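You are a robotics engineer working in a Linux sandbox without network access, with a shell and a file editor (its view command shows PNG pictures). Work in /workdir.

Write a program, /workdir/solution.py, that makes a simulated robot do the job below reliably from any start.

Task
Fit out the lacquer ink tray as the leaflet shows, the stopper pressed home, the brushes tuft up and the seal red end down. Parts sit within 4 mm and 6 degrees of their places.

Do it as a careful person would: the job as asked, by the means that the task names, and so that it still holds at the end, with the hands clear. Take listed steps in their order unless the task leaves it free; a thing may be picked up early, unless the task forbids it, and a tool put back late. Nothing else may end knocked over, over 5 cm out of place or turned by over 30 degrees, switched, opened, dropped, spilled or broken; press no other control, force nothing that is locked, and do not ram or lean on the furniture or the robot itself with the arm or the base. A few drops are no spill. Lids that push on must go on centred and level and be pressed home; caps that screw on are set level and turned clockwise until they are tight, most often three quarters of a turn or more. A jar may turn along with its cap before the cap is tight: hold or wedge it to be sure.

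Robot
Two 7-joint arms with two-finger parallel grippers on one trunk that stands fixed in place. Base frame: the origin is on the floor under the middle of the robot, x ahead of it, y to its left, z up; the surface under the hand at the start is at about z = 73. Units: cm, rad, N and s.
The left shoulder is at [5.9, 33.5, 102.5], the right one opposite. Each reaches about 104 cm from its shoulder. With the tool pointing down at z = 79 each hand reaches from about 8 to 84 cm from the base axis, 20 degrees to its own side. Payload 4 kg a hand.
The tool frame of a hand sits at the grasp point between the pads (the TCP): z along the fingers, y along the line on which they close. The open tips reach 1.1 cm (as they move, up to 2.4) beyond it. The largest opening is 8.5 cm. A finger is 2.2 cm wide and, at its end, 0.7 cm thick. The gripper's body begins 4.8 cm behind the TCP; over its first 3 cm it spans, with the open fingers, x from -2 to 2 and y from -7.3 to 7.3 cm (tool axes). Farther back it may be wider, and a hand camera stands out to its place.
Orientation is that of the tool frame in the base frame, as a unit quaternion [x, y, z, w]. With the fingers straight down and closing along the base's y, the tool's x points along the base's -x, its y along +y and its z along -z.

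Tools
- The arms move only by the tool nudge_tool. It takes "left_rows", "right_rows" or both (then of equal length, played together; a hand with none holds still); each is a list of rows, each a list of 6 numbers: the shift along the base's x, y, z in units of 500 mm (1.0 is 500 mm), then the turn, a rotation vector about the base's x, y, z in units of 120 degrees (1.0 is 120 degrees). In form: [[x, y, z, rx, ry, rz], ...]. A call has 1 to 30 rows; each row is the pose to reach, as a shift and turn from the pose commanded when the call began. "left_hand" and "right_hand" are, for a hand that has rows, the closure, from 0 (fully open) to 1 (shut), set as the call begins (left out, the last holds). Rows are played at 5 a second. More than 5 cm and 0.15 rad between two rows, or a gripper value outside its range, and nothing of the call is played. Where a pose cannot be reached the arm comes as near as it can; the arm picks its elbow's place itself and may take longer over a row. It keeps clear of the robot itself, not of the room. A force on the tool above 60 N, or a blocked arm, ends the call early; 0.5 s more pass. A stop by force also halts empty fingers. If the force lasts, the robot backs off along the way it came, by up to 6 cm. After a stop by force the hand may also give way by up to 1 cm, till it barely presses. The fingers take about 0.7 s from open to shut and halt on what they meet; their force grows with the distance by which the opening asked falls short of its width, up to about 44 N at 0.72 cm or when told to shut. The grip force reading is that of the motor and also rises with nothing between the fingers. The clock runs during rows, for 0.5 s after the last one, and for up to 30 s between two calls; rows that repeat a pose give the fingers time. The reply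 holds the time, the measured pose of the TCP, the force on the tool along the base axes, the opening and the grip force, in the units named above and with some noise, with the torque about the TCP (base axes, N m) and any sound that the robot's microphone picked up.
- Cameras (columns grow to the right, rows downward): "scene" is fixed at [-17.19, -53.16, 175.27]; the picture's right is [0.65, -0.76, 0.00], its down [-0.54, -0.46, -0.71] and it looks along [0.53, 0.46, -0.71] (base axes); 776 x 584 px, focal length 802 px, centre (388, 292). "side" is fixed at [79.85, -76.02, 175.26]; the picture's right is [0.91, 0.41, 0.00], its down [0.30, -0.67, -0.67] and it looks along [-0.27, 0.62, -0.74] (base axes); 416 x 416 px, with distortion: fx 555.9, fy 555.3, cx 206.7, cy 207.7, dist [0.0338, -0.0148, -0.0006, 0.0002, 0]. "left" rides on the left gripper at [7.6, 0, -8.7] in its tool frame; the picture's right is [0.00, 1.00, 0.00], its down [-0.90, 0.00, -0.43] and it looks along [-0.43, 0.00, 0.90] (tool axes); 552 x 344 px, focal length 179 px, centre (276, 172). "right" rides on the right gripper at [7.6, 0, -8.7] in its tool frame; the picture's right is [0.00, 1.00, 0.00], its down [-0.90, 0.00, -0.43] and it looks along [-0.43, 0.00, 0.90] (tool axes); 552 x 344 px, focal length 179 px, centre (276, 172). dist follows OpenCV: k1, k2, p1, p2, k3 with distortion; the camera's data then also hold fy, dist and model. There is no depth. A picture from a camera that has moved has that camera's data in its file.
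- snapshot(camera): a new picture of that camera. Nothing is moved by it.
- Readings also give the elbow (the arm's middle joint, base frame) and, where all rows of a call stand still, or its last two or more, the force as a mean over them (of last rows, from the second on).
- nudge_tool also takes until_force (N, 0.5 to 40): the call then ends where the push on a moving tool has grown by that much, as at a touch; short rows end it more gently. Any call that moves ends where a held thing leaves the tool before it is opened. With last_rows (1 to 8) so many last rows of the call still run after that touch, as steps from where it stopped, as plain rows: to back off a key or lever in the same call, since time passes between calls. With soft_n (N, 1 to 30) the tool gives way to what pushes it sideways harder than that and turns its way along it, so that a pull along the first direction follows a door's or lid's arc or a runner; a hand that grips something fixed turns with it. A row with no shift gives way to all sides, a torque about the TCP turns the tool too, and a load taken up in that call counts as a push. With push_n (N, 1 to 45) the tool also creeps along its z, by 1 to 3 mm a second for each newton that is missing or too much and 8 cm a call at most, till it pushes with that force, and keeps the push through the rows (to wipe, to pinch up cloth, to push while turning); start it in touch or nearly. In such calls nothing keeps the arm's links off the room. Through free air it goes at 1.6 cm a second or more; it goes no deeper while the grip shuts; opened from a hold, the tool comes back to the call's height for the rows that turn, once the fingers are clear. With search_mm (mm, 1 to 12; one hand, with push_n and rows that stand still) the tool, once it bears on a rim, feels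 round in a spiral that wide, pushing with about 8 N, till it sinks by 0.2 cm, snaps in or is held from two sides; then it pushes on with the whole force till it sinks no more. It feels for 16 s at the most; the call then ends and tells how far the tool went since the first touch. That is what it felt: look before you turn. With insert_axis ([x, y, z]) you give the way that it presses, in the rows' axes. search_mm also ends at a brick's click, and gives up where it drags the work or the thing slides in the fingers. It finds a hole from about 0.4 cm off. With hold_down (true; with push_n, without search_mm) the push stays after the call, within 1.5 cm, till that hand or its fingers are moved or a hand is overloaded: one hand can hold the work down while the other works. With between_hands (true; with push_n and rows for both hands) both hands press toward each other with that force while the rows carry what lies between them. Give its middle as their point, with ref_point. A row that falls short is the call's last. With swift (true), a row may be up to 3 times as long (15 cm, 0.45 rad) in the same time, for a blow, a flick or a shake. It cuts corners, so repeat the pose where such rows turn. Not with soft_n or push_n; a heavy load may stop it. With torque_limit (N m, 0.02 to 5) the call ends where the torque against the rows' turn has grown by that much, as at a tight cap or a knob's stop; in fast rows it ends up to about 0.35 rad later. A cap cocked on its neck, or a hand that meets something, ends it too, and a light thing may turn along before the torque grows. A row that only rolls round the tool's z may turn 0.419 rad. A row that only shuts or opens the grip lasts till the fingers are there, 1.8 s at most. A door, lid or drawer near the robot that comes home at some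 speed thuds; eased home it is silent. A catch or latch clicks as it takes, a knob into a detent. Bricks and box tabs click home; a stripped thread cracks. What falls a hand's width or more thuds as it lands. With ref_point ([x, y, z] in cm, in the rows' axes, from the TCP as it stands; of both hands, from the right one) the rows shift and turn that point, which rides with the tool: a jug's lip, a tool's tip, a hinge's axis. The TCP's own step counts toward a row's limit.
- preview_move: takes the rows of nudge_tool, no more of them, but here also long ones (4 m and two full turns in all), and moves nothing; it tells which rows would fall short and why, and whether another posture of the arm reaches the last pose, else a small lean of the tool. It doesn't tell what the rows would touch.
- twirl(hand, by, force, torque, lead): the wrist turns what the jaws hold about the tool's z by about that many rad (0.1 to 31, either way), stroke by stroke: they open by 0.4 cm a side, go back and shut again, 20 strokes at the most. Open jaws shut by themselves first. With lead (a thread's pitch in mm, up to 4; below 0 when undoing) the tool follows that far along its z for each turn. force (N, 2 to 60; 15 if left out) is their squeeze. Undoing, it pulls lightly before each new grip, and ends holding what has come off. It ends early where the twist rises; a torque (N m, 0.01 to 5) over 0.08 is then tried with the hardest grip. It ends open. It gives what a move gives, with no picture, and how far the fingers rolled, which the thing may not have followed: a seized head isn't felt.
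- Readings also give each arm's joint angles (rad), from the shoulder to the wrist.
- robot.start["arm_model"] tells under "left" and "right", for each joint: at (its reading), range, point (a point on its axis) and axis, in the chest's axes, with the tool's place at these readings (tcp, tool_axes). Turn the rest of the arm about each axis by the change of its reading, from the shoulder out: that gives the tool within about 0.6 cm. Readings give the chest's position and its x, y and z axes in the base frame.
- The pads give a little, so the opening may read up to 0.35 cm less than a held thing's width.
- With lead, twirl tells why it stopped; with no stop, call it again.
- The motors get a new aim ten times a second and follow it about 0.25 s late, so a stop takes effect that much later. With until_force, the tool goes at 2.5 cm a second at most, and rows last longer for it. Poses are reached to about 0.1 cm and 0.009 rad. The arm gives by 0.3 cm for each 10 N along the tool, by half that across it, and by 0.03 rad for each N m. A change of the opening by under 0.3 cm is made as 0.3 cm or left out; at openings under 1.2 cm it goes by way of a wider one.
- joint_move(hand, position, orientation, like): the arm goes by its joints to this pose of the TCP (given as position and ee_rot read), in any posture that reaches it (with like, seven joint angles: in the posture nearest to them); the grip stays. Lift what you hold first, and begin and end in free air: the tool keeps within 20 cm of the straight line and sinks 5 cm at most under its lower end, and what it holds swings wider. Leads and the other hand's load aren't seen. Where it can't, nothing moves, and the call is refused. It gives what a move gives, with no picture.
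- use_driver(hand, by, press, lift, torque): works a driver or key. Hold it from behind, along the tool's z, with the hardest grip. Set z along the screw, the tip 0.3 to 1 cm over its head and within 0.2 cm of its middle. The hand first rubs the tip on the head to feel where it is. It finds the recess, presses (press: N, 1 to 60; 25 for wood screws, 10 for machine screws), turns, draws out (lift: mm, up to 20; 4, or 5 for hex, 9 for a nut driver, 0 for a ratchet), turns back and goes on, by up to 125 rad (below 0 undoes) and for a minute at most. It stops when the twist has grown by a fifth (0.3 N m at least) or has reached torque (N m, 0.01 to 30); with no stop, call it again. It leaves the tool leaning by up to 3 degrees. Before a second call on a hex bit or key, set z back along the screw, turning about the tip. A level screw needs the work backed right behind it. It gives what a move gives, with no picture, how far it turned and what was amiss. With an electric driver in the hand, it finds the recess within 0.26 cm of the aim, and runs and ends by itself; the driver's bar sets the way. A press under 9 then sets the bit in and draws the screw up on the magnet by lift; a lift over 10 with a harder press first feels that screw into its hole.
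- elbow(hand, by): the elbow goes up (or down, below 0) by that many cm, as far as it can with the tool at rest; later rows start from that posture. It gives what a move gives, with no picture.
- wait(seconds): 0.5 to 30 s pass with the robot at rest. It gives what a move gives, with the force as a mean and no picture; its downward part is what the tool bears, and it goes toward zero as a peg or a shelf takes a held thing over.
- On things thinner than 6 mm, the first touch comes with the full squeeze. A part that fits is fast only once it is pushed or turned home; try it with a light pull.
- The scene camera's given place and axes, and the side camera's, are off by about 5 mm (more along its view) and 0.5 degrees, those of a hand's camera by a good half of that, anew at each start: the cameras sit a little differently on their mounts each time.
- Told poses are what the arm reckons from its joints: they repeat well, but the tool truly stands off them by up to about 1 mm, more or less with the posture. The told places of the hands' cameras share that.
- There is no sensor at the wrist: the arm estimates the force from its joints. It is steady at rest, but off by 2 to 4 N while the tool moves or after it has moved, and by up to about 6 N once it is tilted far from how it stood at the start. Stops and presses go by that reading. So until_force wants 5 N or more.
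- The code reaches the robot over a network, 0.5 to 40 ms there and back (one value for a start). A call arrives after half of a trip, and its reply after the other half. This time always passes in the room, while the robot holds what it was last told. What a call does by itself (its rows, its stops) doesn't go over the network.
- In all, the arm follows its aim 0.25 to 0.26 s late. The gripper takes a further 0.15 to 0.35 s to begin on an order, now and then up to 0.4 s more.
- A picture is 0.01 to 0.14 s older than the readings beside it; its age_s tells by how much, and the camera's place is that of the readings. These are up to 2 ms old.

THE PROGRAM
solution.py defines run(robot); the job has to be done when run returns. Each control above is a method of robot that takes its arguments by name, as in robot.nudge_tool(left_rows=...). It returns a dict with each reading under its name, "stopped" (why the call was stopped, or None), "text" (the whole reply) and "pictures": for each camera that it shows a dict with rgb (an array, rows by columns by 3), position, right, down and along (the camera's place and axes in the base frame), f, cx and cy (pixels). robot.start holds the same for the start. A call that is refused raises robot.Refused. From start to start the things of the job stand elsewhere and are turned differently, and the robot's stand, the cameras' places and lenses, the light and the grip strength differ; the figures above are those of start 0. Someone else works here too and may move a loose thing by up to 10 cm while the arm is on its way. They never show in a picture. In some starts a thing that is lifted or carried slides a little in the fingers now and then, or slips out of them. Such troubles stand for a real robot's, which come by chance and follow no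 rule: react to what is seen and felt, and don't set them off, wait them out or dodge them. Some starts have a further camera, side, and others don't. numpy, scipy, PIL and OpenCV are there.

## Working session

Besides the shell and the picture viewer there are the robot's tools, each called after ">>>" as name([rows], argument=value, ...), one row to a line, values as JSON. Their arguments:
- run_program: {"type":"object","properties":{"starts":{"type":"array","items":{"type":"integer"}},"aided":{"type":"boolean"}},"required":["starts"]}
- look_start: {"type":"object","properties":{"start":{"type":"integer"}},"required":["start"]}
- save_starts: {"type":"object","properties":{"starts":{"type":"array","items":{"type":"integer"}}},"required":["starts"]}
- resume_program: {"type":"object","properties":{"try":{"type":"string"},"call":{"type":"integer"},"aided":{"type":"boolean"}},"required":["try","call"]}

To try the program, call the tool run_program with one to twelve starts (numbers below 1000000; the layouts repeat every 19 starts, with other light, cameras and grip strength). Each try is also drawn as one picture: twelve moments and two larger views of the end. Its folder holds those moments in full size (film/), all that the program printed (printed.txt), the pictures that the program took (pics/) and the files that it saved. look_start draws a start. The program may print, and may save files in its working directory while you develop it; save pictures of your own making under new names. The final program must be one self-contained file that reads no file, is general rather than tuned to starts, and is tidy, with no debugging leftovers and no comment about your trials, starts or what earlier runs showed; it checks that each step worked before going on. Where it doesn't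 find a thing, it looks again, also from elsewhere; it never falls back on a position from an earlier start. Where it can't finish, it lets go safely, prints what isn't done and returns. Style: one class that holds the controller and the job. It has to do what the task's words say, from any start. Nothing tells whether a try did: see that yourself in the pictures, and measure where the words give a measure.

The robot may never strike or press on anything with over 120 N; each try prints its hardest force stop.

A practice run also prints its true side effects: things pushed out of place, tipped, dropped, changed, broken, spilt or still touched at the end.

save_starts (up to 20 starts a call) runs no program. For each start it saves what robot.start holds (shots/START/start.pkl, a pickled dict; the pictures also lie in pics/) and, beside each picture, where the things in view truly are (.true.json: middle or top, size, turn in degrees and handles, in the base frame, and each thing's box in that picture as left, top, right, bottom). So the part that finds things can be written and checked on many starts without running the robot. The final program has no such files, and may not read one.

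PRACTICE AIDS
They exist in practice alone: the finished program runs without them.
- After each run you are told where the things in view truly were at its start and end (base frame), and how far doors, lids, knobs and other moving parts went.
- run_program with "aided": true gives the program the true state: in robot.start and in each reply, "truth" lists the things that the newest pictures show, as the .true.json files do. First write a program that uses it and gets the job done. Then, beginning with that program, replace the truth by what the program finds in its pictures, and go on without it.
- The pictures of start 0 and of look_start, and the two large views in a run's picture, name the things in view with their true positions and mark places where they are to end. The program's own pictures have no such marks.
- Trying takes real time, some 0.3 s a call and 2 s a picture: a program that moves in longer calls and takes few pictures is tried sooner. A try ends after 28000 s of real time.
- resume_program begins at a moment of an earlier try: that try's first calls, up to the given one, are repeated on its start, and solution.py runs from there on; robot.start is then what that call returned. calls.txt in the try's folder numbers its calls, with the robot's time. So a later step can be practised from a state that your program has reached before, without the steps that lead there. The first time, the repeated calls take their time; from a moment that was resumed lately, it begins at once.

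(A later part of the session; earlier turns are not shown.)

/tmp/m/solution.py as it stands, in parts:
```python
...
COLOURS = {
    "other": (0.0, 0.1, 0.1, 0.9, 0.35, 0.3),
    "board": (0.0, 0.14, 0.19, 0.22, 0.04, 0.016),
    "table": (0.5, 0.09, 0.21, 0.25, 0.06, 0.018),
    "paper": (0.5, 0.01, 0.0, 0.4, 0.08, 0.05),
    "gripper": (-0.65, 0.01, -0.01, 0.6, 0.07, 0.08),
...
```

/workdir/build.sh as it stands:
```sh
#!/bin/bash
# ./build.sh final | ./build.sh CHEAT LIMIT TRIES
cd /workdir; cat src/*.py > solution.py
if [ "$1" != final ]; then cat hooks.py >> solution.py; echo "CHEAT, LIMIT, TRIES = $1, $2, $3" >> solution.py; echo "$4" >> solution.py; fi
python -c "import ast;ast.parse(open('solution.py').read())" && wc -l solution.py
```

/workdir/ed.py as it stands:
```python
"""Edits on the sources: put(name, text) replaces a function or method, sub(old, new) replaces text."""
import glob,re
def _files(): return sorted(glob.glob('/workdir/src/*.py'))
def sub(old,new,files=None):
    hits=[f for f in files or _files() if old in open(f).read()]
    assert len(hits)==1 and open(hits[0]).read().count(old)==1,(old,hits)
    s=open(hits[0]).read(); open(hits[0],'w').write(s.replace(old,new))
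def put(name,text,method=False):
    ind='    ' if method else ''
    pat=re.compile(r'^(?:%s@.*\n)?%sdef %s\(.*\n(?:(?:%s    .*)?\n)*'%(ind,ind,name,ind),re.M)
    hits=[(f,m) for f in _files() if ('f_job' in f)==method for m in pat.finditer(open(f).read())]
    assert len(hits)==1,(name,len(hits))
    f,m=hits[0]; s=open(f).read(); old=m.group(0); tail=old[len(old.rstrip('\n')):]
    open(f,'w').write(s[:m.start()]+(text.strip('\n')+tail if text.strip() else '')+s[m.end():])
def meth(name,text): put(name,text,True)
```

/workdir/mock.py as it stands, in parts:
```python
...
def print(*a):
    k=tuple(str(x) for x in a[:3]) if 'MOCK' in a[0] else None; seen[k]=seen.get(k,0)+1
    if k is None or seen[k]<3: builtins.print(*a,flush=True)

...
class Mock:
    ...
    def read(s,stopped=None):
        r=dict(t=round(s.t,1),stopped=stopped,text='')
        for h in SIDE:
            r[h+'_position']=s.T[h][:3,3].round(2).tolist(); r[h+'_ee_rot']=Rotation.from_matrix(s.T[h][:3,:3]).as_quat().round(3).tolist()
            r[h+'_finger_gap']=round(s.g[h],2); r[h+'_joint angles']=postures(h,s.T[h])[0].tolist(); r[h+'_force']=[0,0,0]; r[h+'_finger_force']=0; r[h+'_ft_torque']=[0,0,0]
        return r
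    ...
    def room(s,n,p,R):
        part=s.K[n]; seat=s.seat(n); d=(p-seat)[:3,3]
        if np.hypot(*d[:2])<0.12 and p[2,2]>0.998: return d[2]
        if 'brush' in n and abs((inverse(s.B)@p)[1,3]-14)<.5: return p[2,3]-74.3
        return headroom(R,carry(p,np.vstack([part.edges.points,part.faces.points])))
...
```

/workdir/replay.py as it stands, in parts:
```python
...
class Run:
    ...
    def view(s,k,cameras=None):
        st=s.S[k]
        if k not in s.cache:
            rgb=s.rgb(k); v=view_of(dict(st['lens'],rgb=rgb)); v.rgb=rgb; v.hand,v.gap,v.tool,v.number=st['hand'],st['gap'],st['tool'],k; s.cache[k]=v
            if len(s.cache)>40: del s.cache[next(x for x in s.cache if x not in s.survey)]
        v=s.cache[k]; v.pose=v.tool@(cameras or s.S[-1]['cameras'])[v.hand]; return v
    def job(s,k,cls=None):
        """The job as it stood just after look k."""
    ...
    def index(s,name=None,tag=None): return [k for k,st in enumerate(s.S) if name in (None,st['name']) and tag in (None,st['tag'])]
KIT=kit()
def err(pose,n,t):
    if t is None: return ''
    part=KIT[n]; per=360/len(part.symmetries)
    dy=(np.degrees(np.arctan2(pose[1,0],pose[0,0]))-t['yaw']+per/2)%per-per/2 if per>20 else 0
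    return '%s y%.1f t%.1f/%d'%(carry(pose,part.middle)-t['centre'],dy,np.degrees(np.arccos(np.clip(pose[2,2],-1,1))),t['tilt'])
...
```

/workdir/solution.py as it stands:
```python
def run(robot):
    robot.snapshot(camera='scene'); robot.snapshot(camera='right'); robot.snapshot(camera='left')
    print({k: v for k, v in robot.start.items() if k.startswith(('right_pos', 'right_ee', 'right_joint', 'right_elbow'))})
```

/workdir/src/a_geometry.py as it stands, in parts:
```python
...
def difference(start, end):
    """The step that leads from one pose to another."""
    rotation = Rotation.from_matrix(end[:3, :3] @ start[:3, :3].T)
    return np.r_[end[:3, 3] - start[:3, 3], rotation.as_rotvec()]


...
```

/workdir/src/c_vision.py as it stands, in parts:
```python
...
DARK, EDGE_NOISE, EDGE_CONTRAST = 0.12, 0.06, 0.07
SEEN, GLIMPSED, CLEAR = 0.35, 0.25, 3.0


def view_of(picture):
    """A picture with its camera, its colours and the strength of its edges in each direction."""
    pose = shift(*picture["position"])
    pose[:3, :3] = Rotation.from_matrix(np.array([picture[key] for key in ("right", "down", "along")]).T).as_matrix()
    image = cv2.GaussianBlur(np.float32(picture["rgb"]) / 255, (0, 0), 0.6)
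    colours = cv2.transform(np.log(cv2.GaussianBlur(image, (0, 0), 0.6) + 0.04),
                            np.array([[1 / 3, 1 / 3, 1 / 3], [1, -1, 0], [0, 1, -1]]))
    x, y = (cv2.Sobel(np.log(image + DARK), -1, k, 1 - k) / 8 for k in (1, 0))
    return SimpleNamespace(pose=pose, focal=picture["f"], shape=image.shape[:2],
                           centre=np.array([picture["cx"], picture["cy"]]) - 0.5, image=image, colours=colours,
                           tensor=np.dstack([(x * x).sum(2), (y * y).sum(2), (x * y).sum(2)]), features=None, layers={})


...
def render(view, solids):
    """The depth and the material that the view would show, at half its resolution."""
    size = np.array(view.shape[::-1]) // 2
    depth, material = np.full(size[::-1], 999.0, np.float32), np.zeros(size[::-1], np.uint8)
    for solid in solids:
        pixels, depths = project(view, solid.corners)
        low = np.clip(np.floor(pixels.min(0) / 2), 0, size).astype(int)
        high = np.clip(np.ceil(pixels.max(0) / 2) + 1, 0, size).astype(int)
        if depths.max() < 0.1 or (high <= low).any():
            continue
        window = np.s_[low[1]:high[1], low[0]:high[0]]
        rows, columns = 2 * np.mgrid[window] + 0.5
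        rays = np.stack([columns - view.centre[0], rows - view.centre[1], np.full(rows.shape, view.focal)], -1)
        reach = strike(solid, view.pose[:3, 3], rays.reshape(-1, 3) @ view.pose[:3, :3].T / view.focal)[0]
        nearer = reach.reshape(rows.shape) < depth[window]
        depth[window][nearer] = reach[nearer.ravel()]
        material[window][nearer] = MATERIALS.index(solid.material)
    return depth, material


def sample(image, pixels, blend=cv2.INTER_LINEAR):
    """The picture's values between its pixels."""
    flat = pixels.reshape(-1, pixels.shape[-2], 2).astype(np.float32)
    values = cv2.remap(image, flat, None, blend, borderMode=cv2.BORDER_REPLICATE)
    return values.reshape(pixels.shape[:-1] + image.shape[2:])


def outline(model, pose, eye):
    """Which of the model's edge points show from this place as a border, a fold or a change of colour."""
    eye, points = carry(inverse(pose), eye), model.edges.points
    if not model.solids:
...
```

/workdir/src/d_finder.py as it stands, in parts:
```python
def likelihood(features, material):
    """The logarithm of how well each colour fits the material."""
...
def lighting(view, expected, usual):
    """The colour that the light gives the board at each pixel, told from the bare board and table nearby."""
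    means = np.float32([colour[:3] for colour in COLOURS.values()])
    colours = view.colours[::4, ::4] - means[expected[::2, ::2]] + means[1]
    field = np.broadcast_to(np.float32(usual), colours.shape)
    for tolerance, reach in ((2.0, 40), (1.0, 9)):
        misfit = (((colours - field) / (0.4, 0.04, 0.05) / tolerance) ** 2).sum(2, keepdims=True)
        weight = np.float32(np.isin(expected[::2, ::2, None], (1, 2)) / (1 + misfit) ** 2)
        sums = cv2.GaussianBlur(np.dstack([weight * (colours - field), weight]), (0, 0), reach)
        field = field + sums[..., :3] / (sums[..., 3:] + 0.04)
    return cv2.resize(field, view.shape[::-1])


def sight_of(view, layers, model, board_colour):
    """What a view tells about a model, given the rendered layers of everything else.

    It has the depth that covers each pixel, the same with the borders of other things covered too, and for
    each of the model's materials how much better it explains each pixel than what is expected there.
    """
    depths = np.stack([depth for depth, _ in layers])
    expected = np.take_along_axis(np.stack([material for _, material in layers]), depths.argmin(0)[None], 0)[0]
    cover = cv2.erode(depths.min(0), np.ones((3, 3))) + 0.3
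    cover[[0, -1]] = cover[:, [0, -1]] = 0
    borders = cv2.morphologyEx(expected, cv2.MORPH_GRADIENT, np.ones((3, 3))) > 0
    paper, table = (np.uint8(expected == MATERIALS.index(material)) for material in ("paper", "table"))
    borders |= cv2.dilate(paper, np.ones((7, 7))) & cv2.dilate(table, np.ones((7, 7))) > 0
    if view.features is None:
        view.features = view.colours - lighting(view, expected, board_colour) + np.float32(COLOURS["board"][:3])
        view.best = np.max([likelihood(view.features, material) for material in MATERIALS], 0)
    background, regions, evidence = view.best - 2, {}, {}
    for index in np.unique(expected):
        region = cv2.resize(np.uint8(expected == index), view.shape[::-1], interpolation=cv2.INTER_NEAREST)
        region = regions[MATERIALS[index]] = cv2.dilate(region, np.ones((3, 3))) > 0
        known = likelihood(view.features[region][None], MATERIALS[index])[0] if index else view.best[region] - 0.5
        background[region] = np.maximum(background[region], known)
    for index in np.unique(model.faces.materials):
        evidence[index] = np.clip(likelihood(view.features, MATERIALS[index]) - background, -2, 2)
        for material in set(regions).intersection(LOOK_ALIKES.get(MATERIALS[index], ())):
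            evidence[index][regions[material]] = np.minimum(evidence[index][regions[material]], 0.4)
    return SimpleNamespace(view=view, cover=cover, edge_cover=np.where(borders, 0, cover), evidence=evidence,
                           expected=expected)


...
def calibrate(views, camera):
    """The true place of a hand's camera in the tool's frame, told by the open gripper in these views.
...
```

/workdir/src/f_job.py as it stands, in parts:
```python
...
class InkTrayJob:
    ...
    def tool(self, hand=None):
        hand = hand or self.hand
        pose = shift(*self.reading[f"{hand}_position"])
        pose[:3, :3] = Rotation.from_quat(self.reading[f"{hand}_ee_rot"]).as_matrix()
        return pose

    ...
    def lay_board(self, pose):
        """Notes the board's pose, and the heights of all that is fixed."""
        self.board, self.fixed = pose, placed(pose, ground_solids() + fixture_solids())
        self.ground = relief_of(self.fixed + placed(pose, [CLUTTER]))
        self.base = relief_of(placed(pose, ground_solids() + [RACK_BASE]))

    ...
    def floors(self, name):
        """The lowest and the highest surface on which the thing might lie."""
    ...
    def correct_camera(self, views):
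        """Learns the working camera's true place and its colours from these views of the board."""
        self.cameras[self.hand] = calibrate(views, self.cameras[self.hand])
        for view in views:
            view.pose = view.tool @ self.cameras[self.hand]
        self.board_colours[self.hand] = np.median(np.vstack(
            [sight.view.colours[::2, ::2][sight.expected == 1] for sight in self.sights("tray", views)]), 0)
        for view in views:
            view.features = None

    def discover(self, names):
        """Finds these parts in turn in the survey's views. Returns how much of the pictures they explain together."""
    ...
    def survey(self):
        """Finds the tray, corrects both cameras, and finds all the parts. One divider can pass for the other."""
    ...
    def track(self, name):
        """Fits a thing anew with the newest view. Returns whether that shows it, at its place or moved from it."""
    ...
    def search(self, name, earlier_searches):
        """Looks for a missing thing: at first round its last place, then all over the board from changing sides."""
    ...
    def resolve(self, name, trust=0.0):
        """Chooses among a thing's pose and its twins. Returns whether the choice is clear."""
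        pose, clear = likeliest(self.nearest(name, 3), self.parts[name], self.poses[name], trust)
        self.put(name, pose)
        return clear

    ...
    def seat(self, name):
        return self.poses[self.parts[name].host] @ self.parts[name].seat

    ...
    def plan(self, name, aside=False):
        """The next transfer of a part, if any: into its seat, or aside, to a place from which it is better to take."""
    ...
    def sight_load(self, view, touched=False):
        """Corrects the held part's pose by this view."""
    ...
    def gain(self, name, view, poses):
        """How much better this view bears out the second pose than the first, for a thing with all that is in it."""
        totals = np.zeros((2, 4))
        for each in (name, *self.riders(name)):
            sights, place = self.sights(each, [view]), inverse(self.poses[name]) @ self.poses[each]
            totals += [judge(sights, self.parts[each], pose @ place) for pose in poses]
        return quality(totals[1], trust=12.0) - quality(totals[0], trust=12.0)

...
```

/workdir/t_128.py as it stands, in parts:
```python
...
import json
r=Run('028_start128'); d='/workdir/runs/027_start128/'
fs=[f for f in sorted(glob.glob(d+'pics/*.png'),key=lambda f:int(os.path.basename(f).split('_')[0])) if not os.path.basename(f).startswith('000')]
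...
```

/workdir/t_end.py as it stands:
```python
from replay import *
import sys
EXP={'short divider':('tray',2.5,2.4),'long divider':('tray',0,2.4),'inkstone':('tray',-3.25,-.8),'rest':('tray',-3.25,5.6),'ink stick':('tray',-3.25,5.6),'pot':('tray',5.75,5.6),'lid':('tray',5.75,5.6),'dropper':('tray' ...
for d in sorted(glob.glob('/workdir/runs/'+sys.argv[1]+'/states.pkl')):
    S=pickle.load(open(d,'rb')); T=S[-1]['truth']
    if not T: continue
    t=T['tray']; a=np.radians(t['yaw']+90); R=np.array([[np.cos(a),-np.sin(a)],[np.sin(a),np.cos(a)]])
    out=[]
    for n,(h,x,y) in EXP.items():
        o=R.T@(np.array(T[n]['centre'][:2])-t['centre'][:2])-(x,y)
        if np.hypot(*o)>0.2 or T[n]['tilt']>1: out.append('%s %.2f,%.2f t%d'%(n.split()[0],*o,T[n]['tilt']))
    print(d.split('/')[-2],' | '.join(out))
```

```bash
cd /workdir && python - <<'E'
import glob,re,collections,numpy as np
D=collections.defaultdict(list)
for f in glob.glob('runs/02[1-8]*/log.txt'):
    for l in open(f):
        m=re.search(r'seated ([a-z ]+) True \[([^\]]*)\]',l)
        if m: q=list(map(float,m.group(2).split())); D[m.group(1)].append((q[-1]-q[-2],max(q[-2:])))
for n,v in D.items(): v=np.array(v); print('%-14s n%3d diff'%(n,len(v)),np.percentile(v[:,0],[50,90,97,100]).round(2),'best',np.percentile(v[:,1],[0,3,10,50]).round(2))
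E
grep -h "probes \(ink stick\|lid\)" runs/0[12]*/events.txt | awk '{$1="";print}' | sort | uniq -c; grep -h -B1 -A0 "sunk to" runs/02[45]*/log.txt | head -0
python - <<'E'
import glob,re,collections,numpy as np
D=collections.defaultdict(list)
for f in sorted(glob.glob('/workdir/runs/02[1-8]*/log.txt')):
    n=None; cur=[]
    for l in open(f):
        m=re.search(r'=== attempt (.*)',l)
        if m:
            if cur: D[n].append(cur)
            n=m.group(1); cur=[]
        m=re.search(r'sunk to \[([^\]]*)\]',l)
        if m: cur.append(float(m.group(1).split()[2]))
for n in('lid','ink stick'): print(n,D[n])
E
```

```text
short divider  n 28 diff [-0.01  0.02  0.04  0.04] best [0.76 0.77 0.77 0.81]
long divider   n 54 diff [0.   0.04 0.04 0.07] best [0.32 0.38 0.44 0.74]
inkstone       n 49 diff [0.   0.01 0.01 0.01] best [0.79 0.81 0.83 0.89]
rest           n 27 diff [0.   0.   0.   0.01] best [0.61 0.66 0.73 0.8 ]
pot            n 26 diff [0.   0.01 0.01 0.01] best [0.72 0.73 0.74 0.78]
dropper        n 76 diff [0.   0.01 0.03 0.05] best [0.64 0.73 0.75 0.79]
lid            n 49 diff [0.   0.01 0.01 0.02] best [0.79 0.8  0.81 0.85]
stopper        n 67 diff [0.02 0.05 0.07 0.07] best [0.44 0.47 0.52 0.61]
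ink stick      n 50 diff [-0.01  0.02  0.02  0.02] best [0.6  0.6  0.62 0.68]
stand          n 26 diff [0. 0. 0. 0.] best [0.85 0.86 0.88 0.92]
bamboo brush   n 71 diff [0.01 0.04 0.06 0.1 ] best [0.27 0.41 0.45 0.61]
black brush    n 63 diff [0.01 0.07 0.09 0.14] best [0.35 0.4  0.46 0.56]
seal           n 46 diff [0.   0.05 0.09 0.12] best [0.65 0.7  0.74 0.78]
red brush      n 60 diff [0.01 0.07 0.12 0.19] best [0.38 0.49 0.51 0.66]
      1  probes ink stick 12
      1  probes ink stick 3
      1  probes lid 12
lid [[-0.1], [-0.05], [-0.04], [-0.0], [-0.0], [-0.01], [-0.01], [-0.02], [-0.0], [-0.06], [0.07], [0.07], [0.0], [0.07], [-0.15], [0.03], [-0.0], [0.03], [-0.04], [-0.03], [0.06], [0.04], [0.0], [0.04], [-0.02]]
ink stick [[-0.12], [-0.0], [0.02], [-0.05], [-0.03], [-0.03], [-0.2], [-0.04], [0.01], [0.1], [-0.04], [0.02], [0.02], [0.11], [0.0], [-0.05], [-0.05], [0.08], [-0.1], [0.14], [0.08], [0.12], [0.02], [0.08], [0.07]]
```

```bash
cd /workdir && grep -n "relief\b.*-\|RELIEF_SHAPE\|full_like\|\.colours\|\.image\|\.tensor\|\.features\|\.best\|\.layers\|evidence" src/*.py | grep -v '"""' | cut -c1-170; sed -n 203,232p src/a_geometry.py; sed -n 60,120p src/e_planner.py | sed -n '/^def cheapest/,/^def /p'
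```

```text
src/a_geometry.py:207:CELL, RELIEF_ORIGIN, RELIEF_SHAPE = 0.1, np.array([10.0, -70.0]), np.array([1000, 1400])
src/a_geometry.py:211:    relief = np.zeros(RELIEF_SHAPE, np.float32) if onto is None else onto.copy()
src/a_geometry.py:225:    return np.clip(((points[..., :2] - RELIEF_ORIGIN) / CELL).astype(int), 0, RELIEF_SHAPE - 1)
src/a_geometry.py:235:    return (points[..., 2] - heights(relief, points)).min(-1)
src/c_vision.py:100:    profile = sum(sample(view.image, lines + side * tangent[:, None]) for side in (-1, 0, 1)) / 3
src/d_finder.py:15:    colours = view.colours[::4, ::4] - means[expected[::2, ::2]] + means[1]
src/d_finder.py:38:    if view.features is None:
src/d_finder.py:39:        view.features = view.colours - lighting(view, expected, board_colour) + np.float32(COLOURS["board"][:3])
src/d_finder.py:40:        view.best = np.max([likelihood(view.features, material) for material in MATERIALS], 0)
src/d_finder.py:41:    background, regions, evidence = view.best - 2, {}, {}
src/d_finder.py:45:        known = likelihood(view.features[region][None], MATERIALS[index])[0] if index else view.best[region] - 0.5
src/d_finder.py:48:        evidence[index] = np.clip(likelihood(view.features, MATERIALS[index]) - background, -2, 2)
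src/d_finder.py:50:            evidence[index][regions[material]] = np.minimum(evidence[index][regions[material]], 0.4)
src/d_finder.py:51:    return SimpleNamespace(view=view, cover=cover, edge_cover=np.where(borders, 0, cover), evidence=evidence,
src/d_finder.py:99:                totals[0] += (sample(each.sight.evidence[index], pixels[:, pick]) * area[:, pick]).sum(1)
src/d_finder.py:104:            tensor, (x, y) = sample(view.tensor, pixels), np.moveaxis(unit(run), -1, 0)
src/d_finder.py:152:        matches.append(fine(sample(view.colours, pixels) @ sign.colour) @ fine(sign.pattern))
src/d_finder.py:163:    colours = cv2.blur(sample(sight.view.colours, pixels).mean(1) * (1, 3, 3), (1, 4))
src/d_finder.py:174:    colours = sample(view.colours, project(view, points, pose)[0]).mean(0) * (1, 2, 2)
src/d_finder.py:304:        total, weight = total + share * sample(sight.evidence[material], pixels), weight + share
src/d_finder.py:368:    mean = SimpleNamespace(**{**vars(views[0]), "pose": camera, "image": np.mean([view.image for view in views], 0)})
src/f_job.py:254:                if key not in view.layers or (abs(view.layers[key][0] - relative) > (0.003, 0.003, 0.003, 0.08)).any():
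src/f_job.py:255:                    view.layers[key] = relative, render(view, placed(pose, solids))
src/f_job.py:256:            sights.append(sight_of(view, [view.layers[key][1] for key in scene], model, self.board_colours[view.hand]))
src/f_job.py:269:            grounds.append(np.full_like(floors[0], self.board[2, 3] + CONTENTS))
src/f_job.py:318:            [sight.view.colours[::2, ::2][sight.expected == 1] for sight in self.sights("tray", views)]), 0)
src/f_job.py:320:            view.features = None
src/f_job.py:488:        room = CELL * cv2.distanceTransform(np.uint8(abs(relief - self.board[2, 3]) < 0.05), cv2.DIST_L2, 5)
src/f_job.py:495:        return [pose for pose in poses if headroom(relief, carry(pose, part.edges.points)) > -0.05]
src/f_job.py:526:        level, narrowed = heights(relief, centre), widened(relief, -0.1)
src/f_job.py:538:                        or heights(relief, centre + way + frame[:3, 1]) < level - 0.1):
src/f_job.py:829:        floors = np.full(RELIEF_SHAPE, seat[2, 3], np.float32), self.floors(name)[1]
        length=np.linalg.norm(ends - starts, axis=1) / count))


# A relief is a map of the greatest height of the solids over each cell of the working area.
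CELL, RELIEF_ORIGIN, RELIEF_SHAPE = 0.1, np.array([10.0, -70.0]), np.array([1000, 1400])


def relief_of(solids, onto=None):
    relief = np.zeros(RELIEF_SHAPE, np.float32) if onto is None else onto.copy()
    for solid in solids:
        low, high = cells(solid.corners.min(0)), cells(solid.corners.max(0)) + 1
        xs, ys = (RELIEF_ORIGIN[k] + CELL * (np.arange(low[k], high[k], dtype=np.float32) + 0.5) for k in (0, 1))
        top, bottom = np.inf, -np.inf
        for (nx, ny, nz), offset in zip(solid.normals, solid.offsets):
            level = ((offset - nx * xs)[:, None] - ny * ys) / (nz if abs(nz) > 1e-4 else 1e-4)
            top, bottom = (top, np.maximum(bottom, level)) if nz < -1e-4 else (np.minimum(top, level), bottom)
        window = relief[low[0]:high[0], low[1]:high[1]]
        window[:] = np.where(top > bottom, np.maximum(window, top), window)
    return relief


def cells(points):
    return np.clip(((points[..., :2] - RELIEF_ORIGIN) / CELL).astype(int), 0, RELIEF_SHAPE - 1)


def heights(relief, points):
    index = cells(points)
    return relief[index[..., 0], index[..., 1]]


def cheapest(own, ends, examine, limit):
    """The row of least cost and its best column at each end, or None if it costs more than the limit.

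    The tables of the ends hold lower bounds; examine(end, rows, columns) gives what is still to be added.
    """
    checked = [np.zeros(table.shape, bool) for table in ends]
    for batch in itertools.count(20, 10):
        totals = own + sum(table.min(1) for table in ends)
        rows = np.argsort(totals)[:batch]
        rows = rows[totals[rows] < limit]
        if not len(rows):
            return None
        columns = [table[rows].argmin(1) for table in ends]
        fresh = [~marks[rows, picks] for marks, picks in zip(checked, columns)]
        if not any(flags[0] for flags in fresh):
            return totals[rows[0]], rows[0], [picks[0] for picks in columns]
        for end, flags in enumerate(fresh):
            if flags.any():
                index = rows[flags], columns[end][flags]
                ends[end][index] += examine(end, *index)
                checked[end][index] = True


def straight(start, end):
```

```bash
cd /workdir && cat > t_same.py <<'E'
from replay import *
r=Run('028_start128'); out=[]; t=time.time()
j=r.job(r.survey[-1]); j.cameras=r.S[r.survey[-1]+1]['cameras']; j.poses={'tray':r.S[r.survey[-1]+1]['poses']['tray']}; j.lay_board(j.poses['tray']); j.discover(list(KIT)[1:])
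T=r.S[r.survey[-1]+1]['truth']
for n in list(KIT)[1:]: print(n,err(j.poses[n],n,T[n]))
print('discover %.1fs'%(time.time()-t)); t=time.time()
vs=[r.view(k) for k in r.survey if r.S[k]['hand']=='left']; c=[s for s in r.S if s['hand']=='left'][0]['cameras']['left']; print(difference(calibrate(vs,c),r.S[-1]['cameras']['left'])*1000)
for n in ('long divider','inkstone','dropper','stopper','ink stick','bamboo brush'):
    k=r.index(n,'peek')[0]; j=r.job(k); j.track(n); c=j.resolve(n); p=j.plan(n); print(n,c,err(j.poses[n],n,r.S[k]['truth'][n]),'%.2f'%p.cost,p.tool[:3,3])
    k=r.index(n,'insert')[0]; j=r.job(k); j.plumb=np.array([0,0,1.]); j.sight_load(r.view(k)); print('    ',err(j.poses[n],n,r.S[k]['truth'][n]))
print('rest %.1fs'%(time.time()-t))
E
./py t_same.py > o1.txt; tail -16 o1.txt
```

```text
stopper [ 0.6   0.23 -0.16] y0.0 t94.0/107
discover 40.4s
[0. 0. 0. 0. 0. 0.]
long divider True [0.   0.06 0.05] y0.1 t0.1/0 0.84 [64.    2.06 76.64]
     [-0.05  0.03 -0.  ] y0.2 t2.3/1
inkstone True [-0.02  0.01  0.05] y0.1 t0.0/0 2.83 [42.48 18.5  77.61]
     [ 0.04  0.04 -0.03] y0.2 t0.3/1
dropper True [0.06 0.01 0.05] y0.0 t0.0/0 2.09 [56.21 23.34 79.08]
     [0.02 0.04 0.09] y-0.8 t0.7/0
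stopper True [-0.04  0.08  0.04] y0.0 t94.0/106 5.63 [68.26 32.87 75.83]
     [0.06 0.04 0.11] y0.0 t0.8/2
ink stick False [ 0.03  0.05 -0.01] y165.7 t90.0/90 2.66 [31.3  27.95 76.  ]
     [0.08 0.04 0.07] y-0.0 t0.5/0
bamboo brush True [0.06 0.05 0.04] y0.0 t0.0/0 1.59 [ 60.24 -14.27  84.8 ]
     [ 0.06  0.04 -0.05] y0.0 t0.2/0
rest 18.3s
```

```bash
cd /workdir && cat > e1.py <<'E'
from ed import *
sub('''# A relief is a map of the greatest height of the solids over each cell of the working area.
CELL, RELIEF_ORIGIN, RELIEF_SHAPE = 0.1, np.array([10.0, -70.0]), np.array([1000, 1400])


def relief_of(solids, onto=None):
    relief = np.zeros(RELIEF_SHAPE, np.float32) if onto is None else onto.copy()
''','''# A relief is a map of the greatest height of the solids over each cell of the working area, in whole steps.
CELL, HEIGHT_STEP = 0.1, np.float32(0.005)
RELIEF_ORIGIN, RELIEF_SHAPE = np.float32([10.0, -70.0]), np.int32([1000, 1400])


def plain(height):
    """The relief of level ground."""
    return np.full(RELIEF_SHAPE, round(height / HEIGHT_STEP), np.int16)


def relief_of(solids, onto=None):
    relief = plain(0.0) if onto is None else onto.copy()
''')
sub("np.where(top > bottom, np.maximum(window, top), window)","np.where(top > bottom, np.clip(np.rint(top / HEIGHT_STEP), window, 32767), window)")
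sub("/ CELL).astype(int), 0, RELIEF_SHAPE - 1)","/ CELL).astype(np.int32), 0, RELIEF_SHAPE - 1)")
sub("    return relief[index[..., 0], index[..., 1]]","    return relief[index[..., 0], index[..., 1]] * HEIGHT_STEP")
sub("grounds.append(np.full_like(floors[0], self.board[2, 3] + CONTENTS))","grounds.append(plain(self.board[2, 3] + CONTENTS))")
sub("""        room = CELL * cv2.distanceTransform(np.uint8(abs(relief - self.board[2, 3]) < 0.05), cv2.DIST_L2, 5)
""","""        room = cv2.distanceTransform(np.uint8(abs(relief - plain(self.board[2, 3])) < 10), cv2.DIST_L2, 5)
""")
sub("floors = np.full(RELIEF_SHAPE, seat[2, 3], np.float32), self.floors(name)[1]","floors = plain(seat[2, 3]), self.floors(name)[1]")
sub('''SEEN, GLIMPSED, CLEAR = 0.35, 0.25, 3.0

''','''SEEN, GLIMPSED, CLEAR = 0.35, 0.25, 3.0
PIXEL_STEP = np.float32(1 / 8192)


def packed(values):
    """Values between -4 and 4 in whole steps, which take less room."""
    return np.int16(np.rint(values / PIXEL_STEP))

''')
sub('''    return SimpleNamespace(pose=pose, focal=picture["f"], shape=image.shape[:2],
                           centre=np.array([picture["cx"], picture["cy"]]) - 0.5, image=image, colours=colours,
                           tensor=np.dstack([(x * x).sum(2), (y * y).sum(2), (x * y).sum(2)]), features=None, layers={})
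''','''    tensor = np.dstack([(x * x).sum(2), (y * y).sum(2), (x * y).sum(2)])
    return SimpleNamespace(pose=pose, focal=picture["f"], centre=np.array([picture["cx"], picture["cy"]]) - 0.5,
                           shape=image.shape[:2], image=packed(image), colours=packed(colours), tensor=packed(tensor),
                           light=None, layers={})
''')
sub('''"""The depth and the material that the view would show, at half its resolution."""''','''"""The pixels that these solids would fill at half the view's resolution, with their depths and materials."""''')
sub('''        material[window][nearer] = MATERIALS.index(solid.material)
    return depth, material
''','''        material[window][nearer] = MATERIALS.index(solid.material)
    filled = depth < 999.0
    return np.int32(np.flatnonzero(filled)), depth[filled], material[filled]


def composed(view, layers):
    """The depth and the material that these rendered layers together show at each pixel."""
    shape = np.array(view.shape) // 2
    depth, material = np.full(shape.prod(), 999.0, np.float32), np.zeros(shape.prod(), np.uint8)
    for pixels, depths, materials in layers:
        nearer = depths < depth[pixels]
        depth[pixels[nearer]], material[pixels[nearer]] = depths[nearer], materials[nearer]
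    return depth.reshape(shape), material.reshape(shape)
''')
sub("    return values.reshape(pixels.shape[:-1] + image.shape[2:])","    return values.reshape(pixels.shape[:-1] + image.shape[2:]) * (PIXEL_STEP if image.dtype == np.int16 else 1)")
sub("    colours = view.colours[::4, ::4] - means","    colours = view.colours[::4, ::4] * PIXEL_STEP - means")
sub("    return cv2.resize(field, view.shape[::-1])\n","    return field\n")
sub("gives the board at each pixel, told from","gives the board all over the picture, told from")
sub('''    depths = np.stack([depth for depth, _ in layers])
    expected = np.take_along_axis(np.stack([material for _, material in layers]), depths.argmin(0)[None], 0)[0]
    cover = cv2.erode(depths.min(0), np.ones((3, 3))) + 0.3
''','''    depth, expected = composed(view, layers)
    cover = cv2.erode(depth, np.ones((3, 3))) + 0.3
''')
sub('''    if view.features is None:
        view.features = view.colours - lighting(view, expected, board_colour) + np.float32(COLOURS["board"][:3])
        view.best = np.max([likelihood(view.features, material) for material in MATERIALS], 0)
    background, regions, evidence = view.best - 2, {}, {}
''','''    if view.light is None:
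        view.light, view.best = lighting(view, expected, board_colour) - np.float32(COLOURS["board"][:3]), None
    features = view.colours * PIXEL_STEP - cv2.resize(view.light, view.shape[::-1])
    if view.best is None:
        view.best = functools.reduce(np.maximum, (likelihood(features, material) for material in MATERIALS))
    background, regions, evidence = view.best - 2, {}, {}
''')
sub("known = likelihood(view.features[region][None]","known = likelihood(features[region][None]")
sub('''        evidence[index] = np.clip(likelihood(view.features, MATERIALS[index]) - background, -2, 2)
        for material in set(regions).intersection(LOOK_ALIKES.get(MATERIALS[index], ())):
            evidence[index][regions[material]] = np.minimum(evidence[index][regions[material]], 0.4)
''','''        gain = np.clip(likelihood(features, MATERIALS[index]) - background, -2, 2)
        for material in set(regions).intersection(LOOK_ALIKES.get(MATERIALS[index], ())):
            gain[regions[material]] = np.minimum(gain[regions[material]], 0.4)
        evidence[index] = packed(gain)
''')
sub('''    mean = SimpleNamespace(**{**vars(views[0]), "pose": camera, "image": np.mean([view.image for view in views], 0)})
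''','''    image = np.int16(np.mean([view.image for view in views], 0))
    mean = SimpleNamespace(**{**vars(views[0]), "pose": camera, "image": image})
''')
sub("self.board_colours[self.hand] = np.median(np.vstack(","self.board_colours[self.hand] = PIXEL_STEP * np.median(np.vstack(")
sub("            view.features = None","            view.light = None")
E
./py e1.py; awk 'length>120' src/*.py; ./py t_same.py > o2.txt; diff o1.txt o2.txt; ./py t_mem.py
```

```text
2c2
< inkstone [0.02 0.06 0.02] y0.2 t0.1/0
---
> inkstone [-0.03  0.07  0.05] y0.2 t0.1/0
4c4
< pot [0.13 0.07 0.09] y0.0 t16.9/15
---
> pot [0.13 0.07 0.09] y0.0 t16.8/15
7,8c7,8
< seal [ 0.53 -0.22 -0.  ] y40.9 t0.0/0
< ink stick [0.02 0.06 0.02] y-98.7 t90.0/90
---
> seal [ 0.52 -0.21 -0.  ] y40.9 t0.0/0
> ink stick [0.02 0.06 0.02] y-99.1 t90.0/90
10,12c10,12
< black brush [0.05 0.03 0.03] y0.0 t0.0/0
< red brush [0.08 0.05 0.08] y0.0 t0.0/0
< long divider [ 0.08  0.07 -0.  ] y0.1 t0.0/0
---
> black brush [0.06 0.04 0.03] y0.0 t0.0/0
> red brush [0.08 0.04 0.08] y0.0 t0.0/0
> long divider [0.09 0.09 0.  ] y0.2 t0.0/0
14,16c14,16
< stopper [ 0.6   0.23 -0.16] y0.0 t94.0/107
< discover 40.4s
< [0. 0. 0. 0. 0. 0.]
---
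> stopper [ 0.61  0.23 -0.16] y0.0 t94.0/107
> discover 37.7s
> [ 0.05 -0.03  0.08 -0.   -0.01 -0.  ]
21c21
< dropper True [0.06 0.01 0.05] y0.0 t0.0/0 2.09 [56.21 23.34 79.08]
---
> dropper True [0.06 0.01 0.05] y-0.0 t0.0/0 2.09 [56.21 23.34 79.08]
24,25c24,25
<      [0.06 0.04 0.11] y0.0 t0.8/2
< ink stick False [ 0.03  0.05 -0.01] y165.7 t90.0/90 2.66 [31.3  27.95 76.  ]
---
>      [0.06 0.04 0.11] y0.0 t0.9/2
> ink stick False [ 0.03  0.05 -0.01] y162.5 t90.0/90 2.66 [31.3  27.95 76.  ]
29c29
< rest 18.3s
---
> rest 17.1s
import 41/83/150
job now 87 peak 102 150/196/196
find10 now 89 peak 126 174/226/226
find20 now 104 peak 149 191/243/243
track now 104 peak 142 192/244/244
peek now 104 peak 147 160/212/264
plan ink stick now 104 peak 145 199/252/264
plan stand now 104 peak 149 203/256/264
plan bamboo brush now 104 peak 150 160/213/264
plan seal now 104 peak 147 201/253/264
shoving now 104 peak 170 182/235/276
sweep now 104 peak 116 182/235/276
```

```bash
cd /workdir && cat > e1.py <<'E'
from ed import *
sub('''        view.light, view.best = lighting(view, expected, board_colour) - np.float32(COLOURS["board"][:3]), None
''','''        view.light = lighting(view, expected, board_colour) - np.float32(COLOURS["board"][:3])
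''')
sub("light=None, layers={})","light=None, best=None, layers={})")
sub("            view.light = None","            view.light = view.best = None")
E
./py e1.py; cat > ends.py <<'E'
# reads the true ends from states.pkl (aided) and prints what is off
exec(open('/workdir/t_end.py').read())
E
./build.sh False 2200 8
```

```text
2266 solution.py
```

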